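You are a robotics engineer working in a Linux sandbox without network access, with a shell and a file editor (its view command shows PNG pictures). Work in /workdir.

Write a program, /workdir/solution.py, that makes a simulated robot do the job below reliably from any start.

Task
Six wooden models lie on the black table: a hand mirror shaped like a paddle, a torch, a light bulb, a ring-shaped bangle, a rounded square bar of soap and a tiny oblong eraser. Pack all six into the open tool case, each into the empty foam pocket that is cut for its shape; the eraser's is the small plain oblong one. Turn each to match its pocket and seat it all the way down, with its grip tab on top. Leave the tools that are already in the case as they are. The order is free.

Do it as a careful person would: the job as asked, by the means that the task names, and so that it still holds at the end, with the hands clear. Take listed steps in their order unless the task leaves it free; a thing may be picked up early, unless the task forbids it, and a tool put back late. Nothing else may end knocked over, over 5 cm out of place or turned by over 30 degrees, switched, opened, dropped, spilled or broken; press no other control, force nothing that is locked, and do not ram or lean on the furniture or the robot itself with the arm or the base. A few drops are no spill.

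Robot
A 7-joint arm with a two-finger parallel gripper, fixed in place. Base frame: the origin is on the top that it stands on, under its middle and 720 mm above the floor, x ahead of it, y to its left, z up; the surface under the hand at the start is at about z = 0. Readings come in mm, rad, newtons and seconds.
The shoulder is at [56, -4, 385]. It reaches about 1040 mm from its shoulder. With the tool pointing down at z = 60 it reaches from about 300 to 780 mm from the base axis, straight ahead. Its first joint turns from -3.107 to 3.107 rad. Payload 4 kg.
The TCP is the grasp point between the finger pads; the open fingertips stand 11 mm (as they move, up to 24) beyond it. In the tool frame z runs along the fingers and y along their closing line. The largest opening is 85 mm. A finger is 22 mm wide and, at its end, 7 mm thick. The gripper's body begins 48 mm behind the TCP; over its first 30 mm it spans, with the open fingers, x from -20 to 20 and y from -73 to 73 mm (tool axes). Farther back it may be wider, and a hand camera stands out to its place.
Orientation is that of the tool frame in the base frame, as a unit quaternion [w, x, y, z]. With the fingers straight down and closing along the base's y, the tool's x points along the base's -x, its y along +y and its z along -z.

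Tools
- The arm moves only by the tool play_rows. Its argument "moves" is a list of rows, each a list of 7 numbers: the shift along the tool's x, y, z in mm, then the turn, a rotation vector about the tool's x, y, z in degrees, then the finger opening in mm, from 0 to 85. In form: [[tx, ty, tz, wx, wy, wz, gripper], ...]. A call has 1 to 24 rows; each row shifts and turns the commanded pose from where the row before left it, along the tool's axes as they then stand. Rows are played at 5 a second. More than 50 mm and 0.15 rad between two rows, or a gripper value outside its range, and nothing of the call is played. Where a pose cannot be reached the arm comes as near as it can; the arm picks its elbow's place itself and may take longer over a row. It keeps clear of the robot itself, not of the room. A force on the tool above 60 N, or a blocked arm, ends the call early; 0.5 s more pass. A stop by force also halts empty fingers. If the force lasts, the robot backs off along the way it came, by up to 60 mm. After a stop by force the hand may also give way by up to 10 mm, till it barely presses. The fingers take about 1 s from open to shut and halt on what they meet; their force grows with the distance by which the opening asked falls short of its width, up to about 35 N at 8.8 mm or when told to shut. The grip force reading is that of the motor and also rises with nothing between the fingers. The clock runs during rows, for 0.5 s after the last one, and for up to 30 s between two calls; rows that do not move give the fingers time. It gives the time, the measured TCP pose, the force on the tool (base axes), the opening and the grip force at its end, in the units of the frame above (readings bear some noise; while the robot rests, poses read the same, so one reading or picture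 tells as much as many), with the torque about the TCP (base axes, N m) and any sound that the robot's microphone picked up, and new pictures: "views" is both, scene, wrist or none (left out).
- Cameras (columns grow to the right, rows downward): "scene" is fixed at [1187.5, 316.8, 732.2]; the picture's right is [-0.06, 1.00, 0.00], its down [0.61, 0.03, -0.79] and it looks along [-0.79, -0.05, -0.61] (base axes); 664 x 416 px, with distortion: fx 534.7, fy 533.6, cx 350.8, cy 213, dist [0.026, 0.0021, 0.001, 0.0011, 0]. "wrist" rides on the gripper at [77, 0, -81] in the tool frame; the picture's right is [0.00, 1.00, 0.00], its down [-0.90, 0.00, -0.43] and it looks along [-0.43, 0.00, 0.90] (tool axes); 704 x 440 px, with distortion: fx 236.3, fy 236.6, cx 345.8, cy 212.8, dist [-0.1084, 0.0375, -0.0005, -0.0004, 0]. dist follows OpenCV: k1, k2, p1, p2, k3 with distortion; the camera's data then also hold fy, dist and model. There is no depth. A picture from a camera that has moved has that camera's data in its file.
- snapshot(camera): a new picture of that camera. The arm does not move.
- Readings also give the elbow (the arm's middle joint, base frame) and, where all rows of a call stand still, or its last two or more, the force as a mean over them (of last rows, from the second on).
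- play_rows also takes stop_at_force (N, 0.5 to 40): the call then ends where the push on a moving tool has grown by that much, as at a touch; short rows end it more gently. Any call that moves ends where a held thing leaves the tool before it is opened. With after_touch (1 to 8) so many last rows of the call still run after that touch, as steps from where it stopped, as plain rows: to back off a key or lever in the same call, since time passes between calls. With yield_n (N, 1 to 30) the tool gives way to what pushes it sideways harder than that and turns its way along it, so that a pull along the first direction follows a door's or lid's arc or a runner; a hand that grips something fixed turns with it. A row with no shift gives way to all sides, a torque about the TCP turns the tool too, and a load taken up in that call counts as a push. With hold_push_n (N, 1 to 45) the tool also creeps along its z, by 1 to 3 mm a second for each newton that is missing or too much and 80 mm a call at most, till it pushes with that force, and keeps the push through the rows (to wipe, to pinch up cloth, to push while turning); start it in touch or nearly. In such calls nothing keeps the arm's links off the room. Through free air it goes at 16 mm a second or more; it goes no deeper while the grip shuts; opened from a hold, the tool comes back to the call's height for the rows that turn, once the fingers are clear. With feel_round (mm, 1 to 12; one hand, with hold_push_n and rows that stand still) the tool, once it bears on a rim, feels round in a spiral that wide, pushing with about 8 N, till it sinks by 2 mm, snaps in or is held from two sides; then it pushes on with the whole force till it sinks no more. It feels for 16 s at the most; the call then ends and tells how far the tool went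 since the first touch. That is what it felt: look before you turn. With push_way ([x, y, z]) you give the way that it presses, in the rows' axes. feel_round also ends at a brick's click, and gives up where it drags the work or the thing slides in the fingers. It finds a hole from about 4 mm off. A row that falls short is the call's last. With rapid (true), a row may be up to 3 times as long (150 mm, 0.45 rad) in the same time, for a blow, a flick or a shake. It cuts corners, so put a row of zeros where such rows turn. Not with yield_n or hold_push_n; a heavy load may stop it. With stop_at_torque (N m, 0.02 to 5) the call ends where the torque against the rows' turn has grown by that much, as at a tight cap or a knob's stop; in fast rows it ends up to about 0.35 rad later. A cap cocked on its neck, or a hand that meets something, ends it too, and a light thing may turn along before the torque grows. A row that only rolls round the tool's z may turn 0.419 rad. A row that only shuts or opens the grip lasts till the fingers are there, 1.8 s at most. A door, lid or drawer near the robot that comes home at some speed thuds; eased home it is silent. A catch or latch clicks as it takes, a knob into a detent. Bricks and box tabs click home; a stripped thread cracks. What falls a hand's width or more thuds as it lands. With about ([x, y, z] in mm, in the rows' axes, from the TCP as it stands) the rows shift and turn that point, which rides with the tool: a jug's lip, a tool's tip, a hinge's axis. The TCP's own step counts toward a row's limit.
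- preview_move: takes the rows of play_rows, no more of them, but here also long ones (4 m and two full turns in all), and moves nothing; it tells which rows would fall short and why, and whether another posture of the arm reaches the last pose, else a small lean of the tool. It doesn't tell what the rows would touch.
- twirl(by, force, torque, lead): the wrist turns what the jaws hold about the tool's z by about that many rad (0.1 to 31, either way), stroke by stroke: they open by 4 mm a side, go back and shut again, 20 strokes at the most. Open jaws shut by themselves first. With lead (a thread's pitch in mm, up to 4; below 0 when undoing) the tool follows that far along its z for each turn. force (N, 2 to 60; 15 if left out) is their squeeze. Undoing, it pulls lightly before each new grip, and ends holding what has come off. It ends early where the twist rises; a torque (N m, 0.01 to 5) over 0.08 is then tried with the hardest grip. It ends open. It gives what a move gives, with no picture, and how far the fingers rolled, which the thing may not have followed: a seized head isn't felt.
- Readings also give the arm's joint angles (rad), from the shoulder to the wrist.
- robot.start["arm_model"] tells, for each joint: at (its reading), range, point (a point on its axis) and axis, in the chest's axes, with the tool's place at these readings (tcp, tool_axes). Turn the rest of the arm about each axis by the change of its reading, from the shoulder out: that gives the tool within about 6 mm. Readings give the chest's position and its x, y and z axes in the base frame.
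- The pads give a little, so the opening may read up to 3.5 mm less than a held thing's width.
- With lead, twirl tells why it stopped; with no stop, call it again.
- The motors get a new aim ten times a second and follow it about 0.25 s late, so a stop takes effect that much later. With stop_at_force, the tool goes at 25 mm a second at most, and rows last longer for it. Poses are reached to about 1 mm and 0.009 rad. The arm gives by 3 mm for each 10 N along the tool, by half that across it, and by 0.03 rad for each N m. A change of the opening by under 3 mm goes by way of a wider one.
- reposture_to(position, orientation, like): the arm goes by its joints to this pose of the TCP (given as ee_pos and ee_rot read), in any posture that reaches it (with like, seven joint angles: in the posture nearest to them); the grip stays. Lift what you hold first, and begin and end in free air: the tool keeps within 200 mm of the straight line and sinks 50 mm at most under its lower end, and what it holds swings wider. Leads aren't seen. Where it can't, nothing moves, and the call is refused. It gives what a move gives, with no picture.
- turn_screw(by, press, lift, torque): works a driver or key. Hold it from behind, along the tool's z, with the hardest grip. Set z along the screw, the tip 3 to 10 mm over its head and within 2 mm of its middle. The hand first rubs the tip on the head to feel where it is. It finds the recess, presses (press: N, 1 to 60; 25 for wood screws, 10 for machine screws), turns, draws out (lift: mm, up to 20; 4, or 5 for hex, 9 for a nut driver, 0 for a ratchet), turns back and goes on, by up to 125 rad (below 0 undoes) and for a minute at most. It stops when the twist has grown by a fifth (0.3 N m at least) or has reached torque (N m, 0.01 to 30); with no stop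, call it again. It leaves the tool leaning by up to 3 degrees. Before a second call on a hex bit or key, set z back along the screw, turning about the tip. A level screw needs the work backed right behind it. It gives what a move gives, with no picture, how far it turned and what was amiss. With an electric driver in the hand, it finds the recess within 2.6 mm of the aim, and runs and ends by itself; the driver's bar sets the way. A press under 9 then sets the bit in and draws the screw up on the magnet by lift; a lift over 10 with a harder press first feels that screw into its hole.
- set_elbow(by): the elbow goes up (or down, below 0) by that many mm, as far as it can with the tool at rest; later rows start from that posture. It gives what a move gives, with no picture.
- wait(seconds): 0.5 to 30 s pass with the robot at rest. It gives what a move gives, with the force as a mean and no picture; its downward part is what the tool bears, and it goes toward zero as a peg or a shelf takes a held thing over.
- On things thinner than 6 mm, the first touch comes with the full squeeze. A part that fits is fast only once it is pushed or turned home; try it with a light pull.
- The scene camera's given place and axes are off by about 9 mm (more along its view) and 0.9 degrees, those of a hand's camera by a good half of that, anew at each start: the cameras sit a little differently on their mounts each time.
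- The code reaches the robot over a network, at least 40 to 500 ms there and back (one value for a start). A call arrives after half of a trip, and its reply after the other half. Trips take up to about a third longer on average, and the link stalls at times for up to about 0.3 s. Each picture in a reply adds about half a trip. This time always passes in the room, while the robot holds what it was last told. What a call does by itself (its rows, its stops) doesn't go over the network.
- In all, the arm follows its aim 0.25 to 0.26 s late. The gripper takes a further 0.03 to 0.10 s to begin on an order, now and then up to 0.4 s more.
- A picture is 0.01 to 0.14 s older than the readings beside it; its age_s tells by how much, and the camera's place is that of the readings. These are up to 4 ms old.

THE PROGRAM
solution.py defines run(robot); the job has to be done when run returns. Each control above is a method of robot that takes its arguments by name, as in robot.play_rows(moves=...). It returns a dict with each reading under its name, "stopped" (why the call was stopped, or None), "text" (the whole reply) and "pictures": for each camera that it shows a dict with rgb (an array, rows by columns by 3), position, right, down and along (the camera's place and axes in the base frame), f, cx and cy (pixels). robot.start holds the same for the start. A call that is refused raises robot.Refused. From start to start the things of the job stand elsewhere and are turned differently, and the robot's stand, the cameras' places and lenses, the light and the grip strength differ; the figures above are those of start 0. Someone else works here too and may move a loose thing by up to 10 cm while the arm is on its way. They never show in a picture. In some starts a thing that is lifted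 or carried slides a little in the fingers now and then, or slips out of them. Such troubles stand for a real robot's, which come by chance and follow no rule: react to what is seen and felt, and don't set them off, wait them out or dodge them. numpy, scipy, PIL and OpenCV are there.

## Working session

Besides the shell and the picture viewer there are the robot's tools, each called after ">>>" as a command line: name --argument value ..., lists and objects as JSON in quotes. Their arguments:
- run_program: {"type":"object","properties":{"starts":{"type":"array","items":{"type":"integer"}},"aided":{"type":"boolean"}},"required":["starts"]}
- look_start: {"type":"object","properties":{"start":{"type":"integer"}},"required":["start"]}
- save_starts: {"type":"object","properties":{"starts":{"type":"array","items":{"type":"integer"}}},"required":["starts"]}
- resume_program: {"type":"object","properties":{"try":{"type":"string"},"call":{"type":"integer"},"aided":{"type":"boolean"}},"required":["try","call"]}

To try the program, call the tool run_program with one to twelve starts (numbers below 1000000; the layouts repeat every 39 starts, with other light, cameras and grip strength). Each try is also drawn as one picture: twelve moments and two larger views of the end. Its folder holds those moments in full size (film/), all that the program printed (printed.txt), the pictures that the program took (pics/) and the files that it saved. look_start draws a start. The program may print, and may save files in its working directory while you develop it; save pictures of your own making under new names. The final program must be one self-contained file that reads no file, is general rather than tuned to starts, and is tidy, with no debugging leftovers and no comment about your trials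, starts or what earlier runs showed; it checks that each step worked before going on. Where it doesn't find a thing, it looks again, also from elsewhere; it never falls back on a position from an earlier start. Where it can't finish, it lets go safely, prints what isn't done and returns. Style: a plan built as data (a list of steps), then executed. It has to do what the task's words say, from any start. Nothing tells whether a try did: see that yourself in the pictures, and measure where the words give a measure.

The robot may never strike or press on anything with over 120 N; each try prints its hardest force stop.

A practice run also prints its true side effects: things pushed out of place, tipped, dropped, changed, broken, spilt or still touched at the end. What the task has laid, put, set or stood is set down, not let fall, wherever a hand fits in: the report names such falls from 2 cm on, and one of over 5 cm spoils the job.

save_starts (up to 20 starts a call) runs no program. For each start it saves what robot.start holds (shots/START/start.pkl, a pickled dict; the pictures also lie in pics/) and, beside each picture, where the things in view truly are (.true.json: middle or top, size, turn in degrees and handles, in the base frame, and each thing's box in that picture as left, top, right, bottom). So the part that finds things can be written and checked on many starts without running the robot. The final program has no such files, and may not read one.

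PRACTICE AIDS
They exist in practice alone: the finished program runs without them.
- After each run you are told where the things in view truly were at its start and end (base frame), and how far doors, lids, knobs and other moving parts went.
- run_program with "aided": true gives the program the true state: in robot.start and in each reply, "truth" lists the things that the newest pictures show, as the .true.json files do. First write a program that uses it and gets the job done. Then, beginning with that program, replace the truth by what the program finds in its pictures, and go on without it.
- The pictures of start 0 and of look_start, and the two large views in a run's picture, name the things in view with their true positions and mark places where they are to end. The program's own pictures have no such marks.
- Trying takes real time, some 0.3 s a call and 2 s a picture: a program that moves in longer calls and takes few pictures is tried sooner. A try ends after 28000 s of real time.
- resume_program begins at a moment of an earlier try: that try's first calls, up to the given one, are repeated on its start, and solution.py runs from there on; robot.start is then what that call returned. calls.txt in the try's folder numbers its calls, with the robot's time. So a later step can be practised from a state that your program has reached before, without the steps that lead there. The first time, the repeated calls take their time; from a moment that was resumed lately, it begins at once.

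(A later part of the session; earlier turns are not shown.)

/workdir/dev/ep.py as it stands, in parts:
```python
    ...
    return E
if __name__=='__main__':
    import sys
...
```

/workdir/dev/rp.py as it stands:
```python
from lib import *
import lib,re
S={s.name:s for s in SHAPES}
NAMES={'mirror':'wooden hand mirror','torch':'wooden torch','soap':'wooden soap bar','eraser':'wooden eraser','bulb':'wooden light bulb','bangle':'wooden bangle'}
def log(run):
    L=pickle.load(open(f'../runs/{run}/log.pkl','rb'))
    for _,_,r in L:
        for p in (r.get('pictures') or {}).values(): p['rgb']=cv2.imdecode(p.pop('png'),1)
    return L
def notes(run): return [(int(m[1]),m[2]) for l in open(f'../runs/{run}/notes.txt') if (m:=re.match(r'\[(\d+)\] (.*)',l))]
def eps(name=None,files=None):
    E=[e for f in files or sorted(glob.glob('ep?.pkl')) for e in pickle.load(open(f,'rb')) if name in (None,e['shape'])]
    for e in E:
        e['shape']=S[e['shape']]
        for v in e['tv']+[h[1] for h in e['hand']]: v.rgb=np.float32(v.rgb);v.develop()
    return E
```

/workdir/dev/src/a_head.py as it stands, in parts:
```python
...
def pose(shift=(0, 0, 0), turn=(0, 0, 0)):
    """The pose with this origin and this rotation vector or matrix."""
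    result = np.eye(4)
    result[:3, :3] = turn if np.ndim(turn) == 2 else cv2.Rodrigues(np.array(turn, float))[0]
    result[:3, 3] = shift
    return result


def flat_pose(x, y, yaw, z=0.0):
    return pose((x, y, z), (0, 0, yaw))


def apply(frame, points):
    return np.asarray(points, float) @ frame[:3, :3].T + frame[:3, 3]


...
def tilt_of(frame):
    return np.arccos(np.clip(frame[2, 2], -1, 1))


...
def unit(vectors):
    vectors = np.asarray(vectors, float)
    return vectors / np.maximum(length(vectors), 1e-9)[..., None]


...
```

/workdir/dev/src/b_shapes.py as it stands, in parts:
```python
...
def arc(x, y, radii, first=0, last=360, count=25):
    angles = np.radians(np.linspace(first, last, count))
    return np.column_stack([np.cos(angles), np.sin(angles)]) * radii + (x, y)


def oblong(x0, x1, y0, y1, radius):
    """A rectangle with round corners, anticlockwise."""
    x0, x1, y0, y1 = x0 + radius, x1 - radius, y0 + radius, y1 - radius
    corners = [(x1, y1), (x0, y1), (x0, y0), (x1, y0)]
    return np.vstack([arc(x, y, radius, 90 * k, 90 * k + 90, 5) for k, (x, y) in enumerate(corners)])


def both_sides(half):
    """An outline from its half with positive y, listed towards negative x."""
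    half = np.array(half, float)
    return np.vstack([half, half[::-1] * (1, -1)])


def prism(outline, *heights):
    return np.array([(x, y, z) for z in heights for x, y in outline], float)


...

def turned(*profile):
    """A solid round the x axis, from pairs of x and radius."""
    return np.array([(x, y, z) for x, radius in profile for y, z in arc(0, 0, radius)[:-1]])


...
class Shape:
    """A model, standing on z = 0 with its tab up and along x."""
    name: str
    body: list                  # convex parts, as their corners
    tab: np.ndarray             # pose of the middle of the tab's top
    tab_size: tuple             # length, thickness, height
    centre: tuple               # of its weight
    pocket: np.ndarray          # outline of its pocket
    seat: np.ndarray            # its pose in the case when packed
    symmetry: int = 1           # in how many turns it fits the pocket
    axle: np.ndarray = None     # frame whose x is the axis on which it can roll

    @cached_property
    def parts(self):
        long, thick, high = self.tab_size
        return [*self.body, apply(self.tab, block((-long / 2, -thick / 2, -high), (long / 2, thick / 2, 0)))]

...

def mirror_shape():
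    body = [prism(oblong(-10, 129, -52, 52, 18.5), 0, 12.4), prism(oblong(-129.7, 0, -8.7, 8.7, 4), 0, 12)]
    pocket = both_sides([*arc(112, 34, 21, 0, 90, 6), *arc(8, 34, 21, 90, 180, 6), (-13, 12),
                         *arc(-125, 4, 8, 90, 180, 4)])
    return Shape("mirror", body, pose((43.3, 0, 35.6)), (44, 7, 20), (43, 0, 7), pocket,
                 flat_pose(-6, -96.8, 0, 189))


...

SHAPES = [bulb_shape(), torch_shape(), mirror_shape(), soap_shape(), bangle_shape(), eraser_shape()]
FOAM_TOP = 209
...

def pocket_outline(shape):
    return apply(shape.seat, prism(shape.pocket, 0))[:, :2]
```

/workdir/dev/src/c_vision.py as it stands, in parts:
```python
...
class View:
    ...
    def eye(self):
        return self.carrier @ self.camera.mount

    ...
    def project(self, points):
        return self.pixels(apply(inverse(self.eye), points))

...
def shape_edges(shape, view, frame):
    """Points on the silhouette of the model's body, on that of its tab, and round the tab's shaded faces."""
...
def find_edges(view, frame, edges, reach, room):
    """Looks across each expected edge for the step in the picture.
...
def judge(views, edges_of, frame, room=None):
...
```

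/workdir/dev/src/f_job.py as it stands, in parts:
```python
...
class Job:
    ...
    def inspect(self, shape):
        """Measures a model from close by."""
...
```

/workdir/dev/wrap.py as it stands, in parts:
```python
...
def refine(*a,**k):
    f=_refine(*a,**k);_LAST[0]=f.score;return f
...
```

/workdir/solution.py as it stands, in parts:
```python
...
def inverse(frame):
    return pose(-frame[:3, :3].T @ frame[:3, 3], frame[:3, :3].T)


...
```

View /workdir/dev/m1.png

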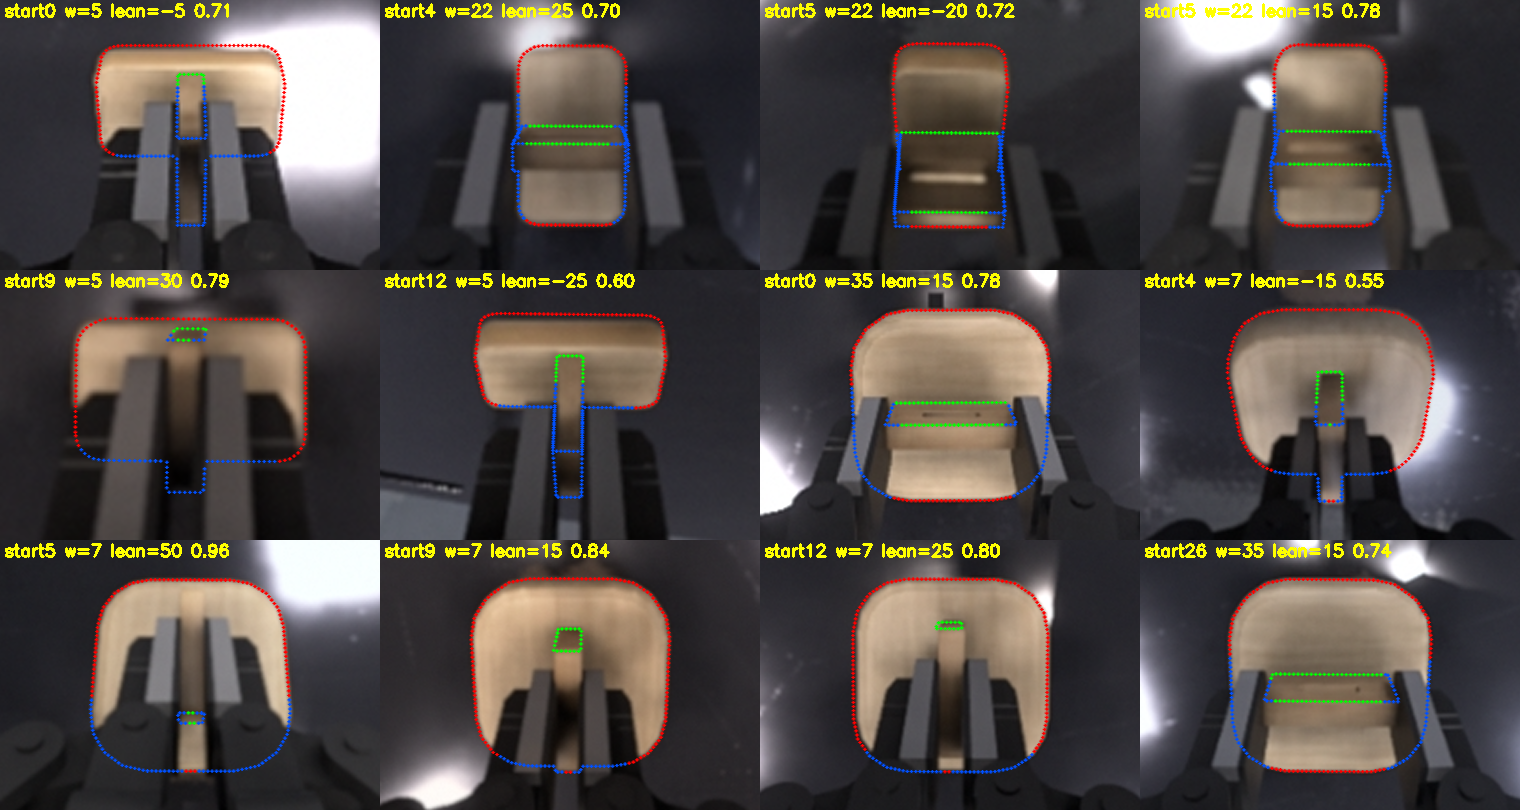

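```bash
cd /workdir/dev; export OMP_NUM_THREADS=1 OPENBLAS_NUM_THREADS=1; cat > shapefit.py <<'E'
from rp import *
from scipy.spatial import cKDTree
import sys,inspect
def slab(outline,h,b,t,bi,ti):
    return np.vstack([prism(outline(0),b,h-t),prism(outline(bi),0),prism(outline(ti),h)])
def eraser(a=12.2,b=20.3,r=4.6,h=9.5,c=1.5,ci=1.5,th=31,tl=22,tt=5.3):
    return replace(S['eraser'],body=[slab(lambda i:oblong(-a+i,a-i,-b+i,b-i,r-i),h,c,c,ci,ci)],tab=pose((0,0,th)),tab_size=(tl,tt,th-h))
def soap(a=31,r=17,h=21.6,b=5.8,bi=4,t=5.8,ti=4,th=38.5,tl=35.6,tt=7,tb=20.5):
    return replace(S['soap'],body=[slab(lambda i:oblong(-a+i,a-i,-a+i,a-i,r-i),h,b,t,bi,ti)],tab=pose((0,0,th)),tab_size=(tl,tt,th-tb))
def mirror(x0=-10,x1=129,w=52,r=18.5,h=12.4,c=1.5,ci=1.5,hx=-129.7,hw=8.7,hh=12,tx=43.3,th=35.6,tl=44,tt=7,tb=15):
    return replace(S['mirror'],body=[slab(lambda i:oblong(x0+i,x1-i,-w+i,w-i,r-i),h,c,c,ci,ci),slab(lambda i:oblong(hx+i,0,-hw+i,hw-i,5-i),hh,c,c,ci,ci)],tab=pose((tx,0,th)),tab_size=(tl,tt,th-tb))
def bangle(cx=.5,cy=1.7,a=34,b=38.4,ia=25.5,ib=29.1,h=12.4,bw=14,by=-39.2,ty=-32.5,th=31.2,tl=11.5,tt=7.3,tb=12.8):
    outer,inner=arc(cx,cy,(a,b)),arc(cx,cy,(ia,ib))
    body=[prism([*outer[k:k+2],*inner[k:k+2]],0,h) for k in range(len(outer)-1)]+[prism(oblong(-bw,bw,by,-29,3),0,h)]
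    return replace(S['bangle'],body=body,tab=pose((0,ty,th)),tab_size=(tl,tt,th-tb))
def normals(v,F,p,d):
    u=v.project(apply(F,p));return u,unit(v.project(apply(F,p+.1*d))-u)[:,::-1]*(-1,1)
def fitshape(k,sets,fixed=('tl','tt'),its=5):
    fn=globals()[k];sig=inspect.signature(fn).parameters;names=list(sig);x0=np.array([sig[n].default for n in names],float)
    sc=np.array([1e-4 if n in fixed else .5 for n in names]);x=np.zeros(len(names)+6*len(sets));n=len(names)
    def frame(x,i): V,F,sp=sets[i];return F@pose(*(x[n+6*i:n+6+6*i]*sp).reshape(2,3))
    for it in range(its):
        sh=fn(*(x0+x[:n]*sc));M=[]
        for i,(V,*_) in enumerate(sets):
            F=frame(x,i)
            for v in V:
                for j,e in enumerate(shape_edges(sh,v,F)):
                    f=find_edges(v,F,[e],3,None)
                    if f: M.append((i,v,j,v.project(apply(F,f[0])),f[1],f[2],f[3],f[0]))
        def res(x):
            sh=fn(*(x0+x[:n]*sc));out=[];cache={}
            for i,v,j,u0,n0,pl,w,_ in M:
                F=frame(x,i);E=cache.get(id(v)) or cache.setdefault(id(v),shape_edges(sh,v,F))
                if j>=len(E) or not len(E[j][0]): out.append(np.full(len(w),np.nan));continue
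                u,nn=normals(v,F,*E[j][:2]);d,idx=cKDTree(np.c_[u,30*nn]).query(np.c_[u0,30*n0])
                out.append(np.where((nn[idx]*n0).sum(1)>.97,((u[idx]-pl)*n0).sum(1),np.nan))
            return np.concatenate(out)
        def res2(x): return np.concatenate([((v.project(apply(frame(x,i),p))-pl)*n0).sum(1) for i,v,j,u0,n0,pl,w,p in M])
        r=res2(x);I=np.eye(len(x));J=np.column_stack([(res(x+.2*e)-r)/.2 for e in I[:n]]+[(res2(x+.1*e)-r)/.1 for e in I[n:]]);J=np.nan_to_num(J);J[np.abs(J)>8]=0
        w=np.concatenate([m[6] for m in M])/(1+r**2)*.5
        x=x-np.linalg.solve((J.T*w)@J+I,(J.T*w)@r+x)
    sh=fn(*(x0+x[:n]*sc))
    print(k,', '.join(f'{a}={round(b,1)}' for a,b in zip(names,x0+x[:n]*sc)),flush=True)
    print('  old',np.round([judge(V,partial(shape_edges,S[k]),F).score for V,F,_ in sets],2));print('  new',np.round([judge(V,partial(shape_edges,sh),frame(x,i)).score for i,(V,F,_) in enumerate(sets)],2))
for k in sys.argv[1:]:
    sets=[]
    for e in eps(k):
        sets.append((e['tv'],e['frame'],np.array([1,1,.05,1e-4,1e-4,.02])))
        v=e['hand'][0][1];sets.append(([v],v.carrier@inverse(e['tool'])@e['frame'],np.array([.5,.5,.1,.003,.003,.01])))
    fitshape(k,sets)
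E
(python shapefit.py eraser soap mirror > o1.txt &  python shapefit.py bangle > o2.txt; wait); cat o1.txt o2.txt
```

```text
eraser a=12.1, b=20.0, r=4.7, h=9.8, c=2.1, ci=2.5, th=30.9, tl=22.0, tt=5.3
  old [0.83 0.71 0.76 0.7  0.74 0.72 0.86 0.78 0.87 0.79 0.82 0.6  0.83 0.62]
  new [0.87 0.87 0.82 0.73 0.77 0.79 0.85 0.81 0.87 0.81 0.88 0.86 0.89 0.9 ]
soap a=30.8, r=17.0, h=21.6, b=5.5, bi=4.0, t=5.6, ti=3.9, th=38.8, tl=35.6, tt=7.0, tb=18.9
  old [0.89 0.78 0.79 0.55 0.87 0.96 0.9  0.84 0.94 0.8  0.91 0.74 0.88 0.7 ]
  new [0.89 0.81 0.82 0.62 0.86 0.97 0.88 0.86 0.95 0.96 0.93 0.75 0.89 0.72]
mirror x0=-10.6, x1=129.7, w=52.1, r=18.4, h=13.0, c=2.1, ci=1.8, hx=-129.8, hw=9.2, hh=12.7, tx=42.6, th=35.4, tl=44.0, tt=7.0, tb=15.7
  old [0.9  0.35 0.86 0.83 0.88 0.69 0.78 0.8  0.77 0.77 0.81 0.8  0.84 0.74 0.87 0.73]
  new [0.93 0.88 0.88 0.94 0.92 0.91 0.84 0.95 0.8  0.86 0.85 0.93 0.88 0.94 0.89 0.89]
bangle cx=0.2, cy=1.7, a=33.9, b=37.9, ia=25.6, ib=29.0, h=11.6, bw=13.8, by=-39.3, ty=-32.4, th=31.0, tl=11.5, tt=7.3, tb=12.3
  old [0.83 0.68 0.78 0.7  0.86 0.72 0.83 0.64 0.82 0.65 0.85 0.7  0.85 0.6 ]
  new [0.85 0.82 0.81 0.81 0.87 0.9  0.85 0.64 0.81 0.66 0.86 0.86 0.87 0.78]
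```

```bash
cd /workdir/dev; export OMP_NUM_THREADS=1 OPENBLAS_NUM_THREADS=1; python - <<'E'
p='src/b_shapes.py';s=open(p).read()
def rep(a,b):
    global s
    assert s.count(a)==1,a
    s=s.replace(a,b)
rep('''def turned(*profile):''','''def slab(x0, x1, half_width, radius, height, bevel):
    """A plate with round corners, its edges bevelled by this inset and rise."""
    inset, rise = bevel
    inner = oblong(x0 + inset, x1 - inset, inset - half_width, half_width - inset, radius - inset)
    outer = oblong(x0, x1, -half_width, half_width, radius)
    return np.vstack([prism(outer, rise, height - rise), prism(inner, 0, height)])


def turned(*profile):''')
rep('''    centre: tuple               # of its weight
''','''    centre: tuple               # of its weight
    pinches: list               # middle, direction and width of each place where the body can be gripped
''')
i=s.index('def mirror_shape');j=s.index('SHAPES = [')
s=s[:i]+'''def pinches_round(axle, x, width):
    return [(apply(axle, (x, 0, 0)), axle[:3, 1:3] @ way, width) for way in arc(0, 0, 1, 0, 170, 18)]


def mirror_shape():
    body = [slab(-10.6, 129.7, 52.1, 18.4, 13, (1.8, 2.1)), slab(-129.8, 0, 9.2, 5, 12.7, (1.8, 2.1))]
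    pocket = both_sides([*arc(112, 34, 21, 0, 90, 6), *arc(8, 34, 21, 90, 180, 6), (-13, 12),
                         *arc(-125, 4, 8, 90, 180, 4)])
    return Shape("mirror", body, tab=pose((42.8, 0, 35.4)), tab_size=(44, 7, 19.7), centre=(43, 0, 7),
                 pinches=[((-32, 0, 6.4), (0, 1, 0), 18.4)], pocket=pocket, seat=flat_pose(-6, -96.8, 0, 189))


def torch_shape():
    axle = pose((0, 0, 22.7), (0, -0.065, 0))
    body = [apply(axle, turned((x, radius), (98.8, radius)))
            for x, radius in ((-97.6, 15.5), (50.1, 19.2), (63.7, 22.9), (77.5, 26.5))]
    pocket = both_sides([(102, 29.4), (73, 29.4), (43, 19.8), (-102, 19.8)])
    return Shape("torch", body, tab=axle @ pose((-11.1, 0, 33.8)), tab_size=(49.6, 7, 20), centre=(18, 0, 24),
                 pinches=pinches_round(axle, 31, 31), pocket=pocket, seat=flat_pose(142, 155.6, np.pi, 173),
                 axle=axle)


def bulb_shape():
    axle = pose((-16.4, 0, 27.9), (0, 0.266, 0))
    body = [turned(*arc(0, 0, 28, 180, 60, 10), (25.1, 17.5)), turned((25.1, 17.5), (37.6, 12.8)),
            turned((37.6, 12.8), (55.2, 12.4), (61.7, 4))]
    pocket = both_sides([(47.5, 13), (44, 15.5), (20, 16.5), (12, 20), *arc(-17, 0, 31, 55, 180, 10)])
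    return Shape("bulb", [apply(axle, part) for part in body], tab=pose((-4.3, 0, 72.5), (0, 0.231, 0)),
                 tab_size=(26, 7.5, 20), centre=(-9, 0, 27), pinches=pinches_round(axle, 0, 56), pocket=pocket,
                 seat=flat_pose(71, 79, np.radians(-128), 165), axle=axle)


def bangle_shape():
    outer, inner = arc(0.2, 1.7, (33.9, 37.9)), arc(0.2, 1.7, (25.6, 29))
    body = [prism([*outer[k:k + 2], *inner[k:k + 2]], 0, 11.6) for k in range(len(outer) - 1)]
    body.append(prism(oblong(-13.8, 13.8, -39.3, -29, 3), 0, 11.6))
    pocket = np.array([*arc(0, 1.5, (36.7, 41), -62, 242), (-17, -39), (-13, -42.5), (13, -42.5), (17, -39)])
    return Shape("bangle", body, tab=pose((0, -32.4, 31)), tab_size=(11.5, 7.3, 18.7), centre=(0, -2, 7),
                 pinches=[((0.2, 1.7, 5.8), (1, 0, 0), 67.8)], pocket=pocket,
                 seat=flat_pose(-14, -2.1, np.radians(60), 191))


def soap_shape():
    return Shape("soap", [slab(-30.8, 30.8, 30.8, 17, 21.6, (4, 5.5))], tab=pose((0, 0, 38.8)),
                 tab_size=(35.6, 7, 19.9), centre=(0, 0, 12),
                 pinches=[((0, 0, 10.8), way, 61.6) for way in ((1, 0, 0), (0, 1, 0))],
                 pocket=oblong(-34, 34, -34, 34, 21), seat=flat_pose(80, -0.9, 0, 185), symmetry=4)


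def eraser_shape():
    return Shape("eraser", [slab(-12.1, 12.1, 20, 4.7, 9.8, (2.5, 2.1))], tab=pose((0, 0, 30.9)),
                 tab_size=(22, 5.3, 21.1), centre=(0, 0, 8),
                 pinches=[((0, 0, 5), (1, 0, 0), 24.2), ((0, 0, 5), (0, 1, 0), 40)],
                 pocket=oblong(-20, 20, -31.7, 31.7, 8), seat=flat_pose(-96, -46.9, 0, 193), symmetry=2)


'''+s[j:]
rep(''']



def pocket_outline''',''']


def pocket_outline''')
open(p,'w').write(s)
E
cat > t11.py <<'E'
from rp import *
import sys
MID={'mirror':18,'torch':29,'soap':19.5,'eraser':15.5,'bulb':38,'bangle':16}
def hyps(shape,view,frame,room):
    pads=view.carrier@pose((0,0,16));ed=lambda v,F:shape_edges(shape,v,F)[:2];out=[]
    for starts,spread,reaches in (([(0,0,0)],(.4,.4,.4,.004,.004,.01),(4,3,3)),
        ([(x,z,0) for x in(0,-7,7) for z in (0,7)],(4,.5,4,.005,.004,.01),(10,6,4,3,3)),
        ([(x,z,s) for x in(0,-7,7) for z in (4,) for s in(-.15,.15,-.45,.45)],(4,.5,4,.005,.1,.01),(12,10,6,4,3,3))):
        fs=[]
        for x,z,s in starts:
            ax=pads@pose((x,0,z),(0,s,0));fs.append(refine([view],ed,ax@inverse(pads)@frame,spread,reaches,ax,room))
        out.append(max(fs,key=lambda f:f.score))
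    return out
if __name__=='__main__':
  for n in sys.argv[1:]:
    for e in eps(n):
      sh=e['shape']
      for i,v,t in e['hand'][1:3]:
        F=v.carrier@inverse(e['tool'])@e['frame'];pads=v.carrier@pose((0,0,16));H=hyps(sh,v,F,e['room'])
        ux=unit(np.cross(v.carrier[:3,1],(0,0,-1)))
        def te(G): d=apply(G,(0,0,MID[n]))-t['centre'];return f"({d@ux:4.1f} {d[2]:4.1f} {np.degrees(tilt_of(G)):2.0f})"
        print(n[:3],e['run'][9:],i,e['grip'][:-10].replace('lean=',''),f"T{t['tilt']}",te(F),*[f"{h.score:.2f}{te(h.frame)}" for h in H],f'{H[0].seen:.1f}')
E
(python t11.py torch bulb mirror > o1.txt &  python t11.py soap eraser bangle > o2.txt; wait); cat o1.txt o2.txt
```

```text
tor 0 83 w=50 25 T1 (-0.7 -0.0  0) 0.83(-0.2 -0.1  0) 0.84(-0.2 -0.5  0) 0.84( 2.5 -0.5 24) 0.9
tor 0 85 w=50 25 T1 ( 0.0  0.6  2) 0.86( 0.5  0.5  2) 0.86( 0.6  0.4  2) 0.87( 3.2 -0.0 26) 0.9
tor 4 114 w=7 -15 T6 ( 2.2  2.8  0) 0.40( 2.1  2.6  0) 0.79( 0.8 -6.0  0) 0.91(-0.9 -1.4  6) 0.6
tor 4 116 w=7 -15 T0 ( 2.1  3.1  7) 0.42( 2.1  2.8  7) 0.65( 1.8 -6.7  7) 0.91(-0.4 -1.7  1) 0.6
tor 5 117 w=7 25 T0 ( 0.2 -0.4  0) 0.85( 0.2 -0.3  0) 0.92(-12.4  0.3  0) 0.90(-11.5  1.1  2) 0.4
tor 5 119 w=7 25 T1 (-0.1 -0.6  1) 0.79(-0.0 -0.5  1) 0.89(-13.1  2.5  1) 0.86(-12.4  1.5  2) 0.4
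tor 9 107 w=7 10 T0 ( 0.0 -0.2  0) 0.91( 0.4 -0.2  0) 0.95( 1.1 -2.9  0) 0.94( 1.5 -0.9  2) 0.4
tor 9 109 w=7 10 T1 ( 0.3  0.3  1) 0.95( 0.7  0.4  1) 0.95( 0.9  1.0  1) 0.96( 1.0  1.0  2) 0.4
tor 10 131 w=7 50 T1 ( 0.1  2.6  0) 0.83( 0.1  2.7  0) 0.89(-11.0  0.5  0) 0.82(-1.0 -4.8  7) 0.3
tor 10 133 w=7 50 T6 ( 1.0  2.4  8) 0.75( 1.1  2.4  8) 0.84(-0.5  6.8  8) 0.79(-2.5 -2.8  0) 0.3
tor 10 207 w=7 50 T8 ( 4.3 12.6  1) 0.80( 4.2 12.6  1) 0.91(-9.3  7.0  1) 0.86( 1.8  4.1  6) 0.3
tor 10 209 w=7 50 T9 ( 3.5 12.5  1) 0.79( 3.5 12.6  1) 0.83(-10.9  8.2  1) 0.74(10.1 16.5  2) 0.3
tor 12 86 w=50 15 T0 (-1.0  0.5  0) 0.85(-0.9  0.4  0) 0.85(-0.9  0.3  0) 0.87(-1.0  0.0  1) 0.9
tor 12 88 w=50 15 T1 (-0.5  0.4  1) 0.89(-0.4  0.3  1) 0.89(-0.5  0.1  1) 0.91(-0.5 -0.0  0) 0.9
bul 0 49 w=8 -5 T1 ( 0.8 -0.3  0) 0.95( 0.6 -0.3  0) 0.95( 0.4 -0.5  0) 0.95( 0.4 -0.7  0) 0.8
bul 0 51 w=8 -5 T2 ( 0.8  0.3  0) 0.95( 0.6  0.3  0) 0.95( 0.3  0.1  0) 0.96( 0.3 -0.2  0) 0.8
bul 4 51 w=26 35 T1 (-0.3  0.1  1) 0.95(-0.3 -0.0  1) 0.96(-0.2 -1.0  1) 0.96( 1.0 -1.5  5) 0.6
bul 4 53 w=26 35 T1 (-0.3  0.2  0) 0.96(-0.2  0.1  1) 0.97(-0.2 -0.8  0) 0.97( 1.0 -1.2  5) 0.6
bul 4 83 w=8 10 T1 ( 0.3 10.9  0) 0.60( 1.1 10.6  0) 0.93( 0.0 -0.1  0) 0.95( 0.7 -0.4  2) 0.8
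bul 4 85 w=8 10 T1 ( 0.4 11.2  1) 0.59( 1.2 11.0  1) 0.93( 0.2 -0.1  1) 0.95( 1.6 -1.5  5) 0.8
bul 5 52 w=8 30 T1 (-0.5  0.7  0) 0.90(-0.6  0.7  0) 0.90(-0.6  0.9  0) 0.90(-0.5  0.9  1) 0.5
bul 5 54 w=8 30 T2 ( 0.2  0.8  1) 0.89( 0.2  0.9  1) 0.90(-0.0  1.6  1) 0.90( 0.2  1.2  1) 0.5
bul 5 82 w=26 20 T3 (-0.1  3.9  0) 0.87( 1.1  3.5  1) 0.95( 1.1  1.0  1) 0.97( 0.5  1.4  3) 0.7
bul 5 84 w=26 20 T2 ( 0.1  4.7  1) 0.89( 1.3  4.3  1) 0.96( 1.4  2.5  1) 0.96( 2.2  2.6  4) 0.7
bul 9 52 w=26 30 T4 (-2.1  0.2  0) 0.90( 0.8  0.2  1) 0.96( 1.5  1.2  0) 0.96(-0.0  1.1  6) 0.7
bul 9 54 w=26 30 T1 (-2.2  0.3  4) 0.90( 0.6  0.1  3) 0.97( 1.4  1.1  4) 0.97( 2.0  1.0  6) 0.7
bul 12 56 w=8 5 T1 (-0.2 -0.2  0) 0.91(-0.1 -0.0  0) 0.92( 0.2  0.8  0) 0.93( 2.1 -1.1  8) 0.7
bul 12 58 w=8 5 T1 (-0.6 -0.6  1) 0.90(-0.6 -0.5  1) 0.91(-0.4 -0.1  1) 0.93( 1.7 -1.6  8) 0.7
bul 26 45 w=8 -0 T1 (-0.4 -0.6  0) 0.94(-0.4 -0.6  0) 0.94(-0.3 -0.3  0) 0.94(-0.4 -0.5  0) 0.7
bul 26 47 w=8 -0 T2 (-0.1 -0.7  1) 0.93(-0.1 -0.6  1) 0.94(-0.0 -0.4  1) 0.93(-0.0 -0.5  1) 0.7
mir 0 117 w=7 -0 T0 ( 0.4 -0.8  0) 0.88( 0.3 -1.0  0) 0.90( 0.3 -1.4  0) 0.92( 0.2 -1.9  1) 0.6
mir 0 119 w=7 -0 T1 ( 0.3 -1.0  1) 0.91( 0.2 -1.3  1) 0.92( 0.2 -1.6  1) 0.94( 0.0 -2.2  1) 0.7
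mir 4 180 w=44 20 T0 (-0.8 -0.5  0) 0.85(-0.8 -1.1  0) 0.86(-0.9 -2.0  0) 0.86(-0.9 -2.0  0) 0.8
mir 4 182 w=44 20 T0 (-0.2 -0.5  0) 0.87(-0.1 -1.0  0) 0.88(-0.1 -1.4  0) 0.88(-0.1 -1.5  0) 0.8
mir 5 154 w=7 -0 T0 ( 0.5 -0.1  0) 0.96(-0.1 -0.5  0) 0.96(-0.2 -0.9  0) 0.96(-0.2 -1.2  0) 0.6
mir 5 156 w=7 -0 T0 ( 1.1 -0.0  0) 0.96( 0.4 -0.2  0) 0.97( 0.3 -0.4  0) 0.97( 0.3 -0.6  0) 0.6
mir 5 181 w=44 45 T0 (-0.3 -0.5  0) 0.90(-0.0 -0.4  0) 0.90( 0.0 -0.2  0) 0.91( 0.5  0.2  1) 0.7
mir 5 183 w=44 45 T1 (-0.4 -0.4  1) 0.94(-0.2 -0.3  1) 0.94(-0.3 -0.0  1) 0.94( 0.3  0.2  1) 0.7
mir 9 141 w=44 -15 T0 (-0.5 -0.5  0) 0.91(-0.7 -0.8  0) 0.92(-0.8 -1.0  0) 0.92(-0.9 -1.1  1) 0.9
mir 9 143 w=44 -15 T0 (-0.6 -0.7  0) 0.82(-0.8 -1.0  0) 0.82(-1.1 -1.4  0) 0.83(-1.1 -1.4  0) 0.9
mir 9 171 w=7 20 T0 ( 0.2  0.3  0) 0.94(-0.0  0.0  0) 0.94(-0.1 -0.3  0) 0.95(-0.6 -1.1  1) 0.5
mir 9 173 w=7 20 T1 ( 0.9  0.5  1) 0.97( 0.7  0.2  1) 0.98( 0.7  0.0  1) 0.99( 0.2 -0.7  0) 0.5
mir 12 155 w=7 20 T0 (-1.8 -0.5  0) 0.98(-1.5 -0.5  0) 0.99(-1.3 -0.6  0) 0.99(-1.2 -0.8  0) 0.6
mir 12 157 w=7 20 T1 (-1.2 -0.5  1) 0.98(-0.8 -0.6  1) 0.99(-0.5 -0.9  1) 0.99(-0.5 -0.9  1) 0.6
mir 26 166 w=7 -10 T0 ( 0.0 -0.8  0) 0.95(-0.0 -0.8  0) 0.95(-0.0 -0.8  0) 0.96( 0.1 -0.5  0) 0.8
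mir 26 168 w=7 -10 T0 ( 0.7 -0.4  1) 0.98( 0.5 -0.4  0) 0.98( 0.5 -0.5  0) 0.98( 0.6 -0.3  0) 0.8
soa 0 149 w=35 15 T0 ( 0.2 -0.1  0) 0.81( 0.7 -0.1  0) 0.81( 0.8  0.2  0) 0.81( 2.0 -1.3  7) 0.6
soa 0 151 w=35 15 T1 (-0.2 -0.2  1) 0.94( 0.1 -0.1  1) 0.94( 0.2  0.2  1) 0.95( 0.6 -0.4  3) 0.6
soa 5 217 w=7 50 T0 (-0.2 -0.3  0) 0.73( 0.1 -0.0  0) 0.73(-0.0  0.6  0) 0.74(-0.6 -0.3  4) 0.6
soa 5 219 w=7 50 T1 (-0.4 -0.2  1) 0.95(-0.2  0.2  1) 0.96(-0.5  0.9  1) 0.96( 0.3  1.2  2) 0.6
soa 9 205 w=7 15 T0 ( 0.5  0.0  0) 0.92( 1.2 -0.2  0) 0.92( 1.2 -0.3  0) 0.93( 1.3 -0.4  1) 0.8
soa 9 207 w=7 15 T1 (-0.3  0.2  1) 0.91( 0.3 -0.0  1) 0.92( 0.4 -0.2  1) 0.91( 0.4 -0.2  1) 0.8
soa 12 188 w=7 25 T0 (-0.2  0.5  0) 0.98( 0.3  0.3  0) 0.98( 0.4 -0.1  0) 0.98( 0.6 -0.3  2) 0.8
soa 12 190 w=7 25 T1 (-1.2  0.5  1) 0.95(-0.6  0.2  0) 0.95(-0.5 -0.1  0) 0.96(-0.4 -0.2  1) 0.8
soa 26 198 w=35 15 T0 (-0.1 -0.1  0) 0.76( 0.4 -0.1  0) 0.77( 0.5  0.4  0) 0.77( 0.8  0.2  2) 0.6
soa 26 200 w=35 15 T1 ( 0.1 -0.3  1) 0.94( 0.5  0.1  1) 0.95( 0.7  0.8  1) 0.96( 1.1  0.0  4) 0.6
soa 26 234 w=35 15 T0 (-0.7  0.3  0) 0.77(-0.3  0.3  0) 0.77(-0.2  0.3  0) 0.77( 0.4 -0.2  4) 0.6
soa 26 236 w=35 15 T1 (-0.6  0.9  1) 0.95(-0.2  1.1  1) 0.95(-0.0  1.5  1) 0.96( 0.4  0.9  3) 0.6
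era 0 220 w=5 -5 T0 (-0.2 -1.0  0) 0.87( 0.4 -1.2  0) 0.88( 1.1 -0.1  0) 0.91(-0.8 -1.7 18) 0.6
era 0 222 w=5 -5 T5 (-0.9 -0.7  5) 0.88(-0.5 -0.6  5) 0.89( 0.2  0.7  5) 0.91(-0.1  0.8  8) 0.6
era 4 292 w=22 25 T0 ( 0.1  0.5  0) 0.93( 0.1  0.3  0) 0.93(-0.1 -1.5  0) 0.94(-1.2 -0.5  6) 0.4
era 4 294 w=22 25 T10 ( 0.3 -0.2 10) 0.85( 0.1 -0.3 10) 0.86(-0.5 -1.5 10) 0.87(-4.0 -0.5 20) 0.4
era 5 314 w=22 -20 T0 ( 0.3  7.5  0) 0.25( 0.3  7.4  0) 0.78( 2.2  0.1  0) 0.80( 4.0  2.5  8) 0.5
era 5 316 w=22 -20 T11 (-1.6  7.6 11) 0.38(-1.5  7.4 11) 0.93( 2.3  1.6 11) 0.94( 3.6  4.2  3) 0.5
era 5 351 w=22 15 T0 ( 0.3 -0.2  0) 0.97( 0.3  0.0  0) 0.98( 0.6  1.1  0) 0.99( 0.1  2.2  3) 0.5
era 5 353 w=22 15 T4 (-0.1  3.2  4) 0.95( 0.2  2.9  5) 0.96(-0.0  1.6  4) 0.99(-1.1  3.7 11) 0.5
era 9 280 w=5 30 T0 (-0.4  0.2  0) 0.74( 0.1  0.4  0) 0.80( 0.3  3.4  0) 0.81(-3.9  1.9 24) 0.7
era 9 282 w=5 30 T1 (-0.1 -0.3  1) 0.77( 0.2 -0.0  1) 0.78( 0.4  1.9  1) 0.81(-3.8  0.2 23) 0.7
era 12 252 w=5 -25 T0 ( 0.5 -0.2  0) 0.92( 0.8 -0.2  0) 0.93( 1.8  0.5  0) 0.95( 1.8  0.4  6) 0.5
era 12 254 w=5 -25 T3 ( 0.3  0.5  3) 0.95( 0.1  0.8  3) 0.96( 0.5  1.1  3) 0.97( 0.5  0.9  4) 0.6
era 26 303 w=5 -35 T0 (-0.4 -0.5  0) 0.48(-0.3 -0.3  0) 0.52( 9.0 -3.0  0) 0.75(10.9 -3.0 28) 0.5
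era 26 305 w=5 -35 T20 ( 0.5  0.0 20) 0.97( 0.6  0.3 20) 0.99( 1.8  1.6 20) 0.98( 1.6  1.3 20) 0.6
ban 0 184 w=7 5 T0 (-0.6  1.2  0) 0.79(-0.2  1.2  0) 0.81(-0.1  1.4  0) 0.81(-0.1  0.9  1) 0.8
ban 0 186 w=7 5 T2 (-0.6  0.7  2) 0.77(-0.3  1.1  2) 0.78(-0.2  1.7  2) 0.78(-0.1  1.3  1) 0.8
ban 4 261 w=7 10 T1 (-0.8  1.5  0) 0.79(-0.9  1.2  0) 0.80(-1.0  0.8  0) 0.80(-0.8  0.5  1) 0.8
ban 4 263 w=7 10 T1 ( 0.3  0.9  2) 0.80( 0.2  0.6  2) 0.80( 0.1  0.4  2) 0.80( 0.2  0.0  1) 0.8
ban 5 253 w=7 -5 T0 ( 0.6  0.6  0) 0.91( 0.2  0.8  0) 0.92( 0.1  0.7  0) 0.92( 0.1  0.8  0) 0.8
ban 5 255 w=7 -5 T1 ( 0.6  0.2  1) 0.84( 0.1  0.3  1) 0.85(-0.0  0.2  1) 0.85(-0.1 -0.0  1) 0.8
ban 5 283 w=12 25 T0 ( 1.0  1.3  0) 0.55( 1.2  1.2  0) 0.56( 1.6  2.8  0) 0.59( 3.9 10.6 19) 0.1
ban 5 285 w=12 25 T0 ( 0.5  0.8  0) 0.52( 0.8  0.8  0) 0.56( 1.2  2.5  0) 0.60( 3.6 11.0 19) 0.1
ban 9 246 w=12 50 T3 (-1.4  2.5  0) 0.51(-1.0  2.5  0) 0.63( 0.0 -1.2  0) 0.66( 0.1 -0.5  1) 0.1
ban 9 248 w=12 50 T2 (-0.9  3.0  2) 0.48(-0.6  3.0  2) 0.59( 0.5 -0.1  2) 0.63( 0.5  1.5  1) 0.1
ban 12 220 w=7 5 T0 (-1.0  1.3  0) 0.75(-0.6  1.3  0) 0.75(-0.6  1.3  0) 0.76(-0.7  1.3  0) 0.8
ban 12 222 w=7 5 T2 (-1.0  1.8  2) 0.73(-0.6  1.8  2) 0.73(-0.7  1.5  2) 0.73(-0.7  1.6  2) 0.8
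ban 26 267 w=7 -0 T0 (-0.1  1.0  0) 0.92( 0.1  1.0  0) 0.92( 0.1  1.1  0) 0.92( 0.1  1.2  1) 0.8
ban 26 269 w=7 -0 T1 ( 0.1  1.1  1) 0.92( 0.2  1.0  1) 0.92( 0.2  0.9  1) 0.92( 0.2  1.0  1) 0.8
```

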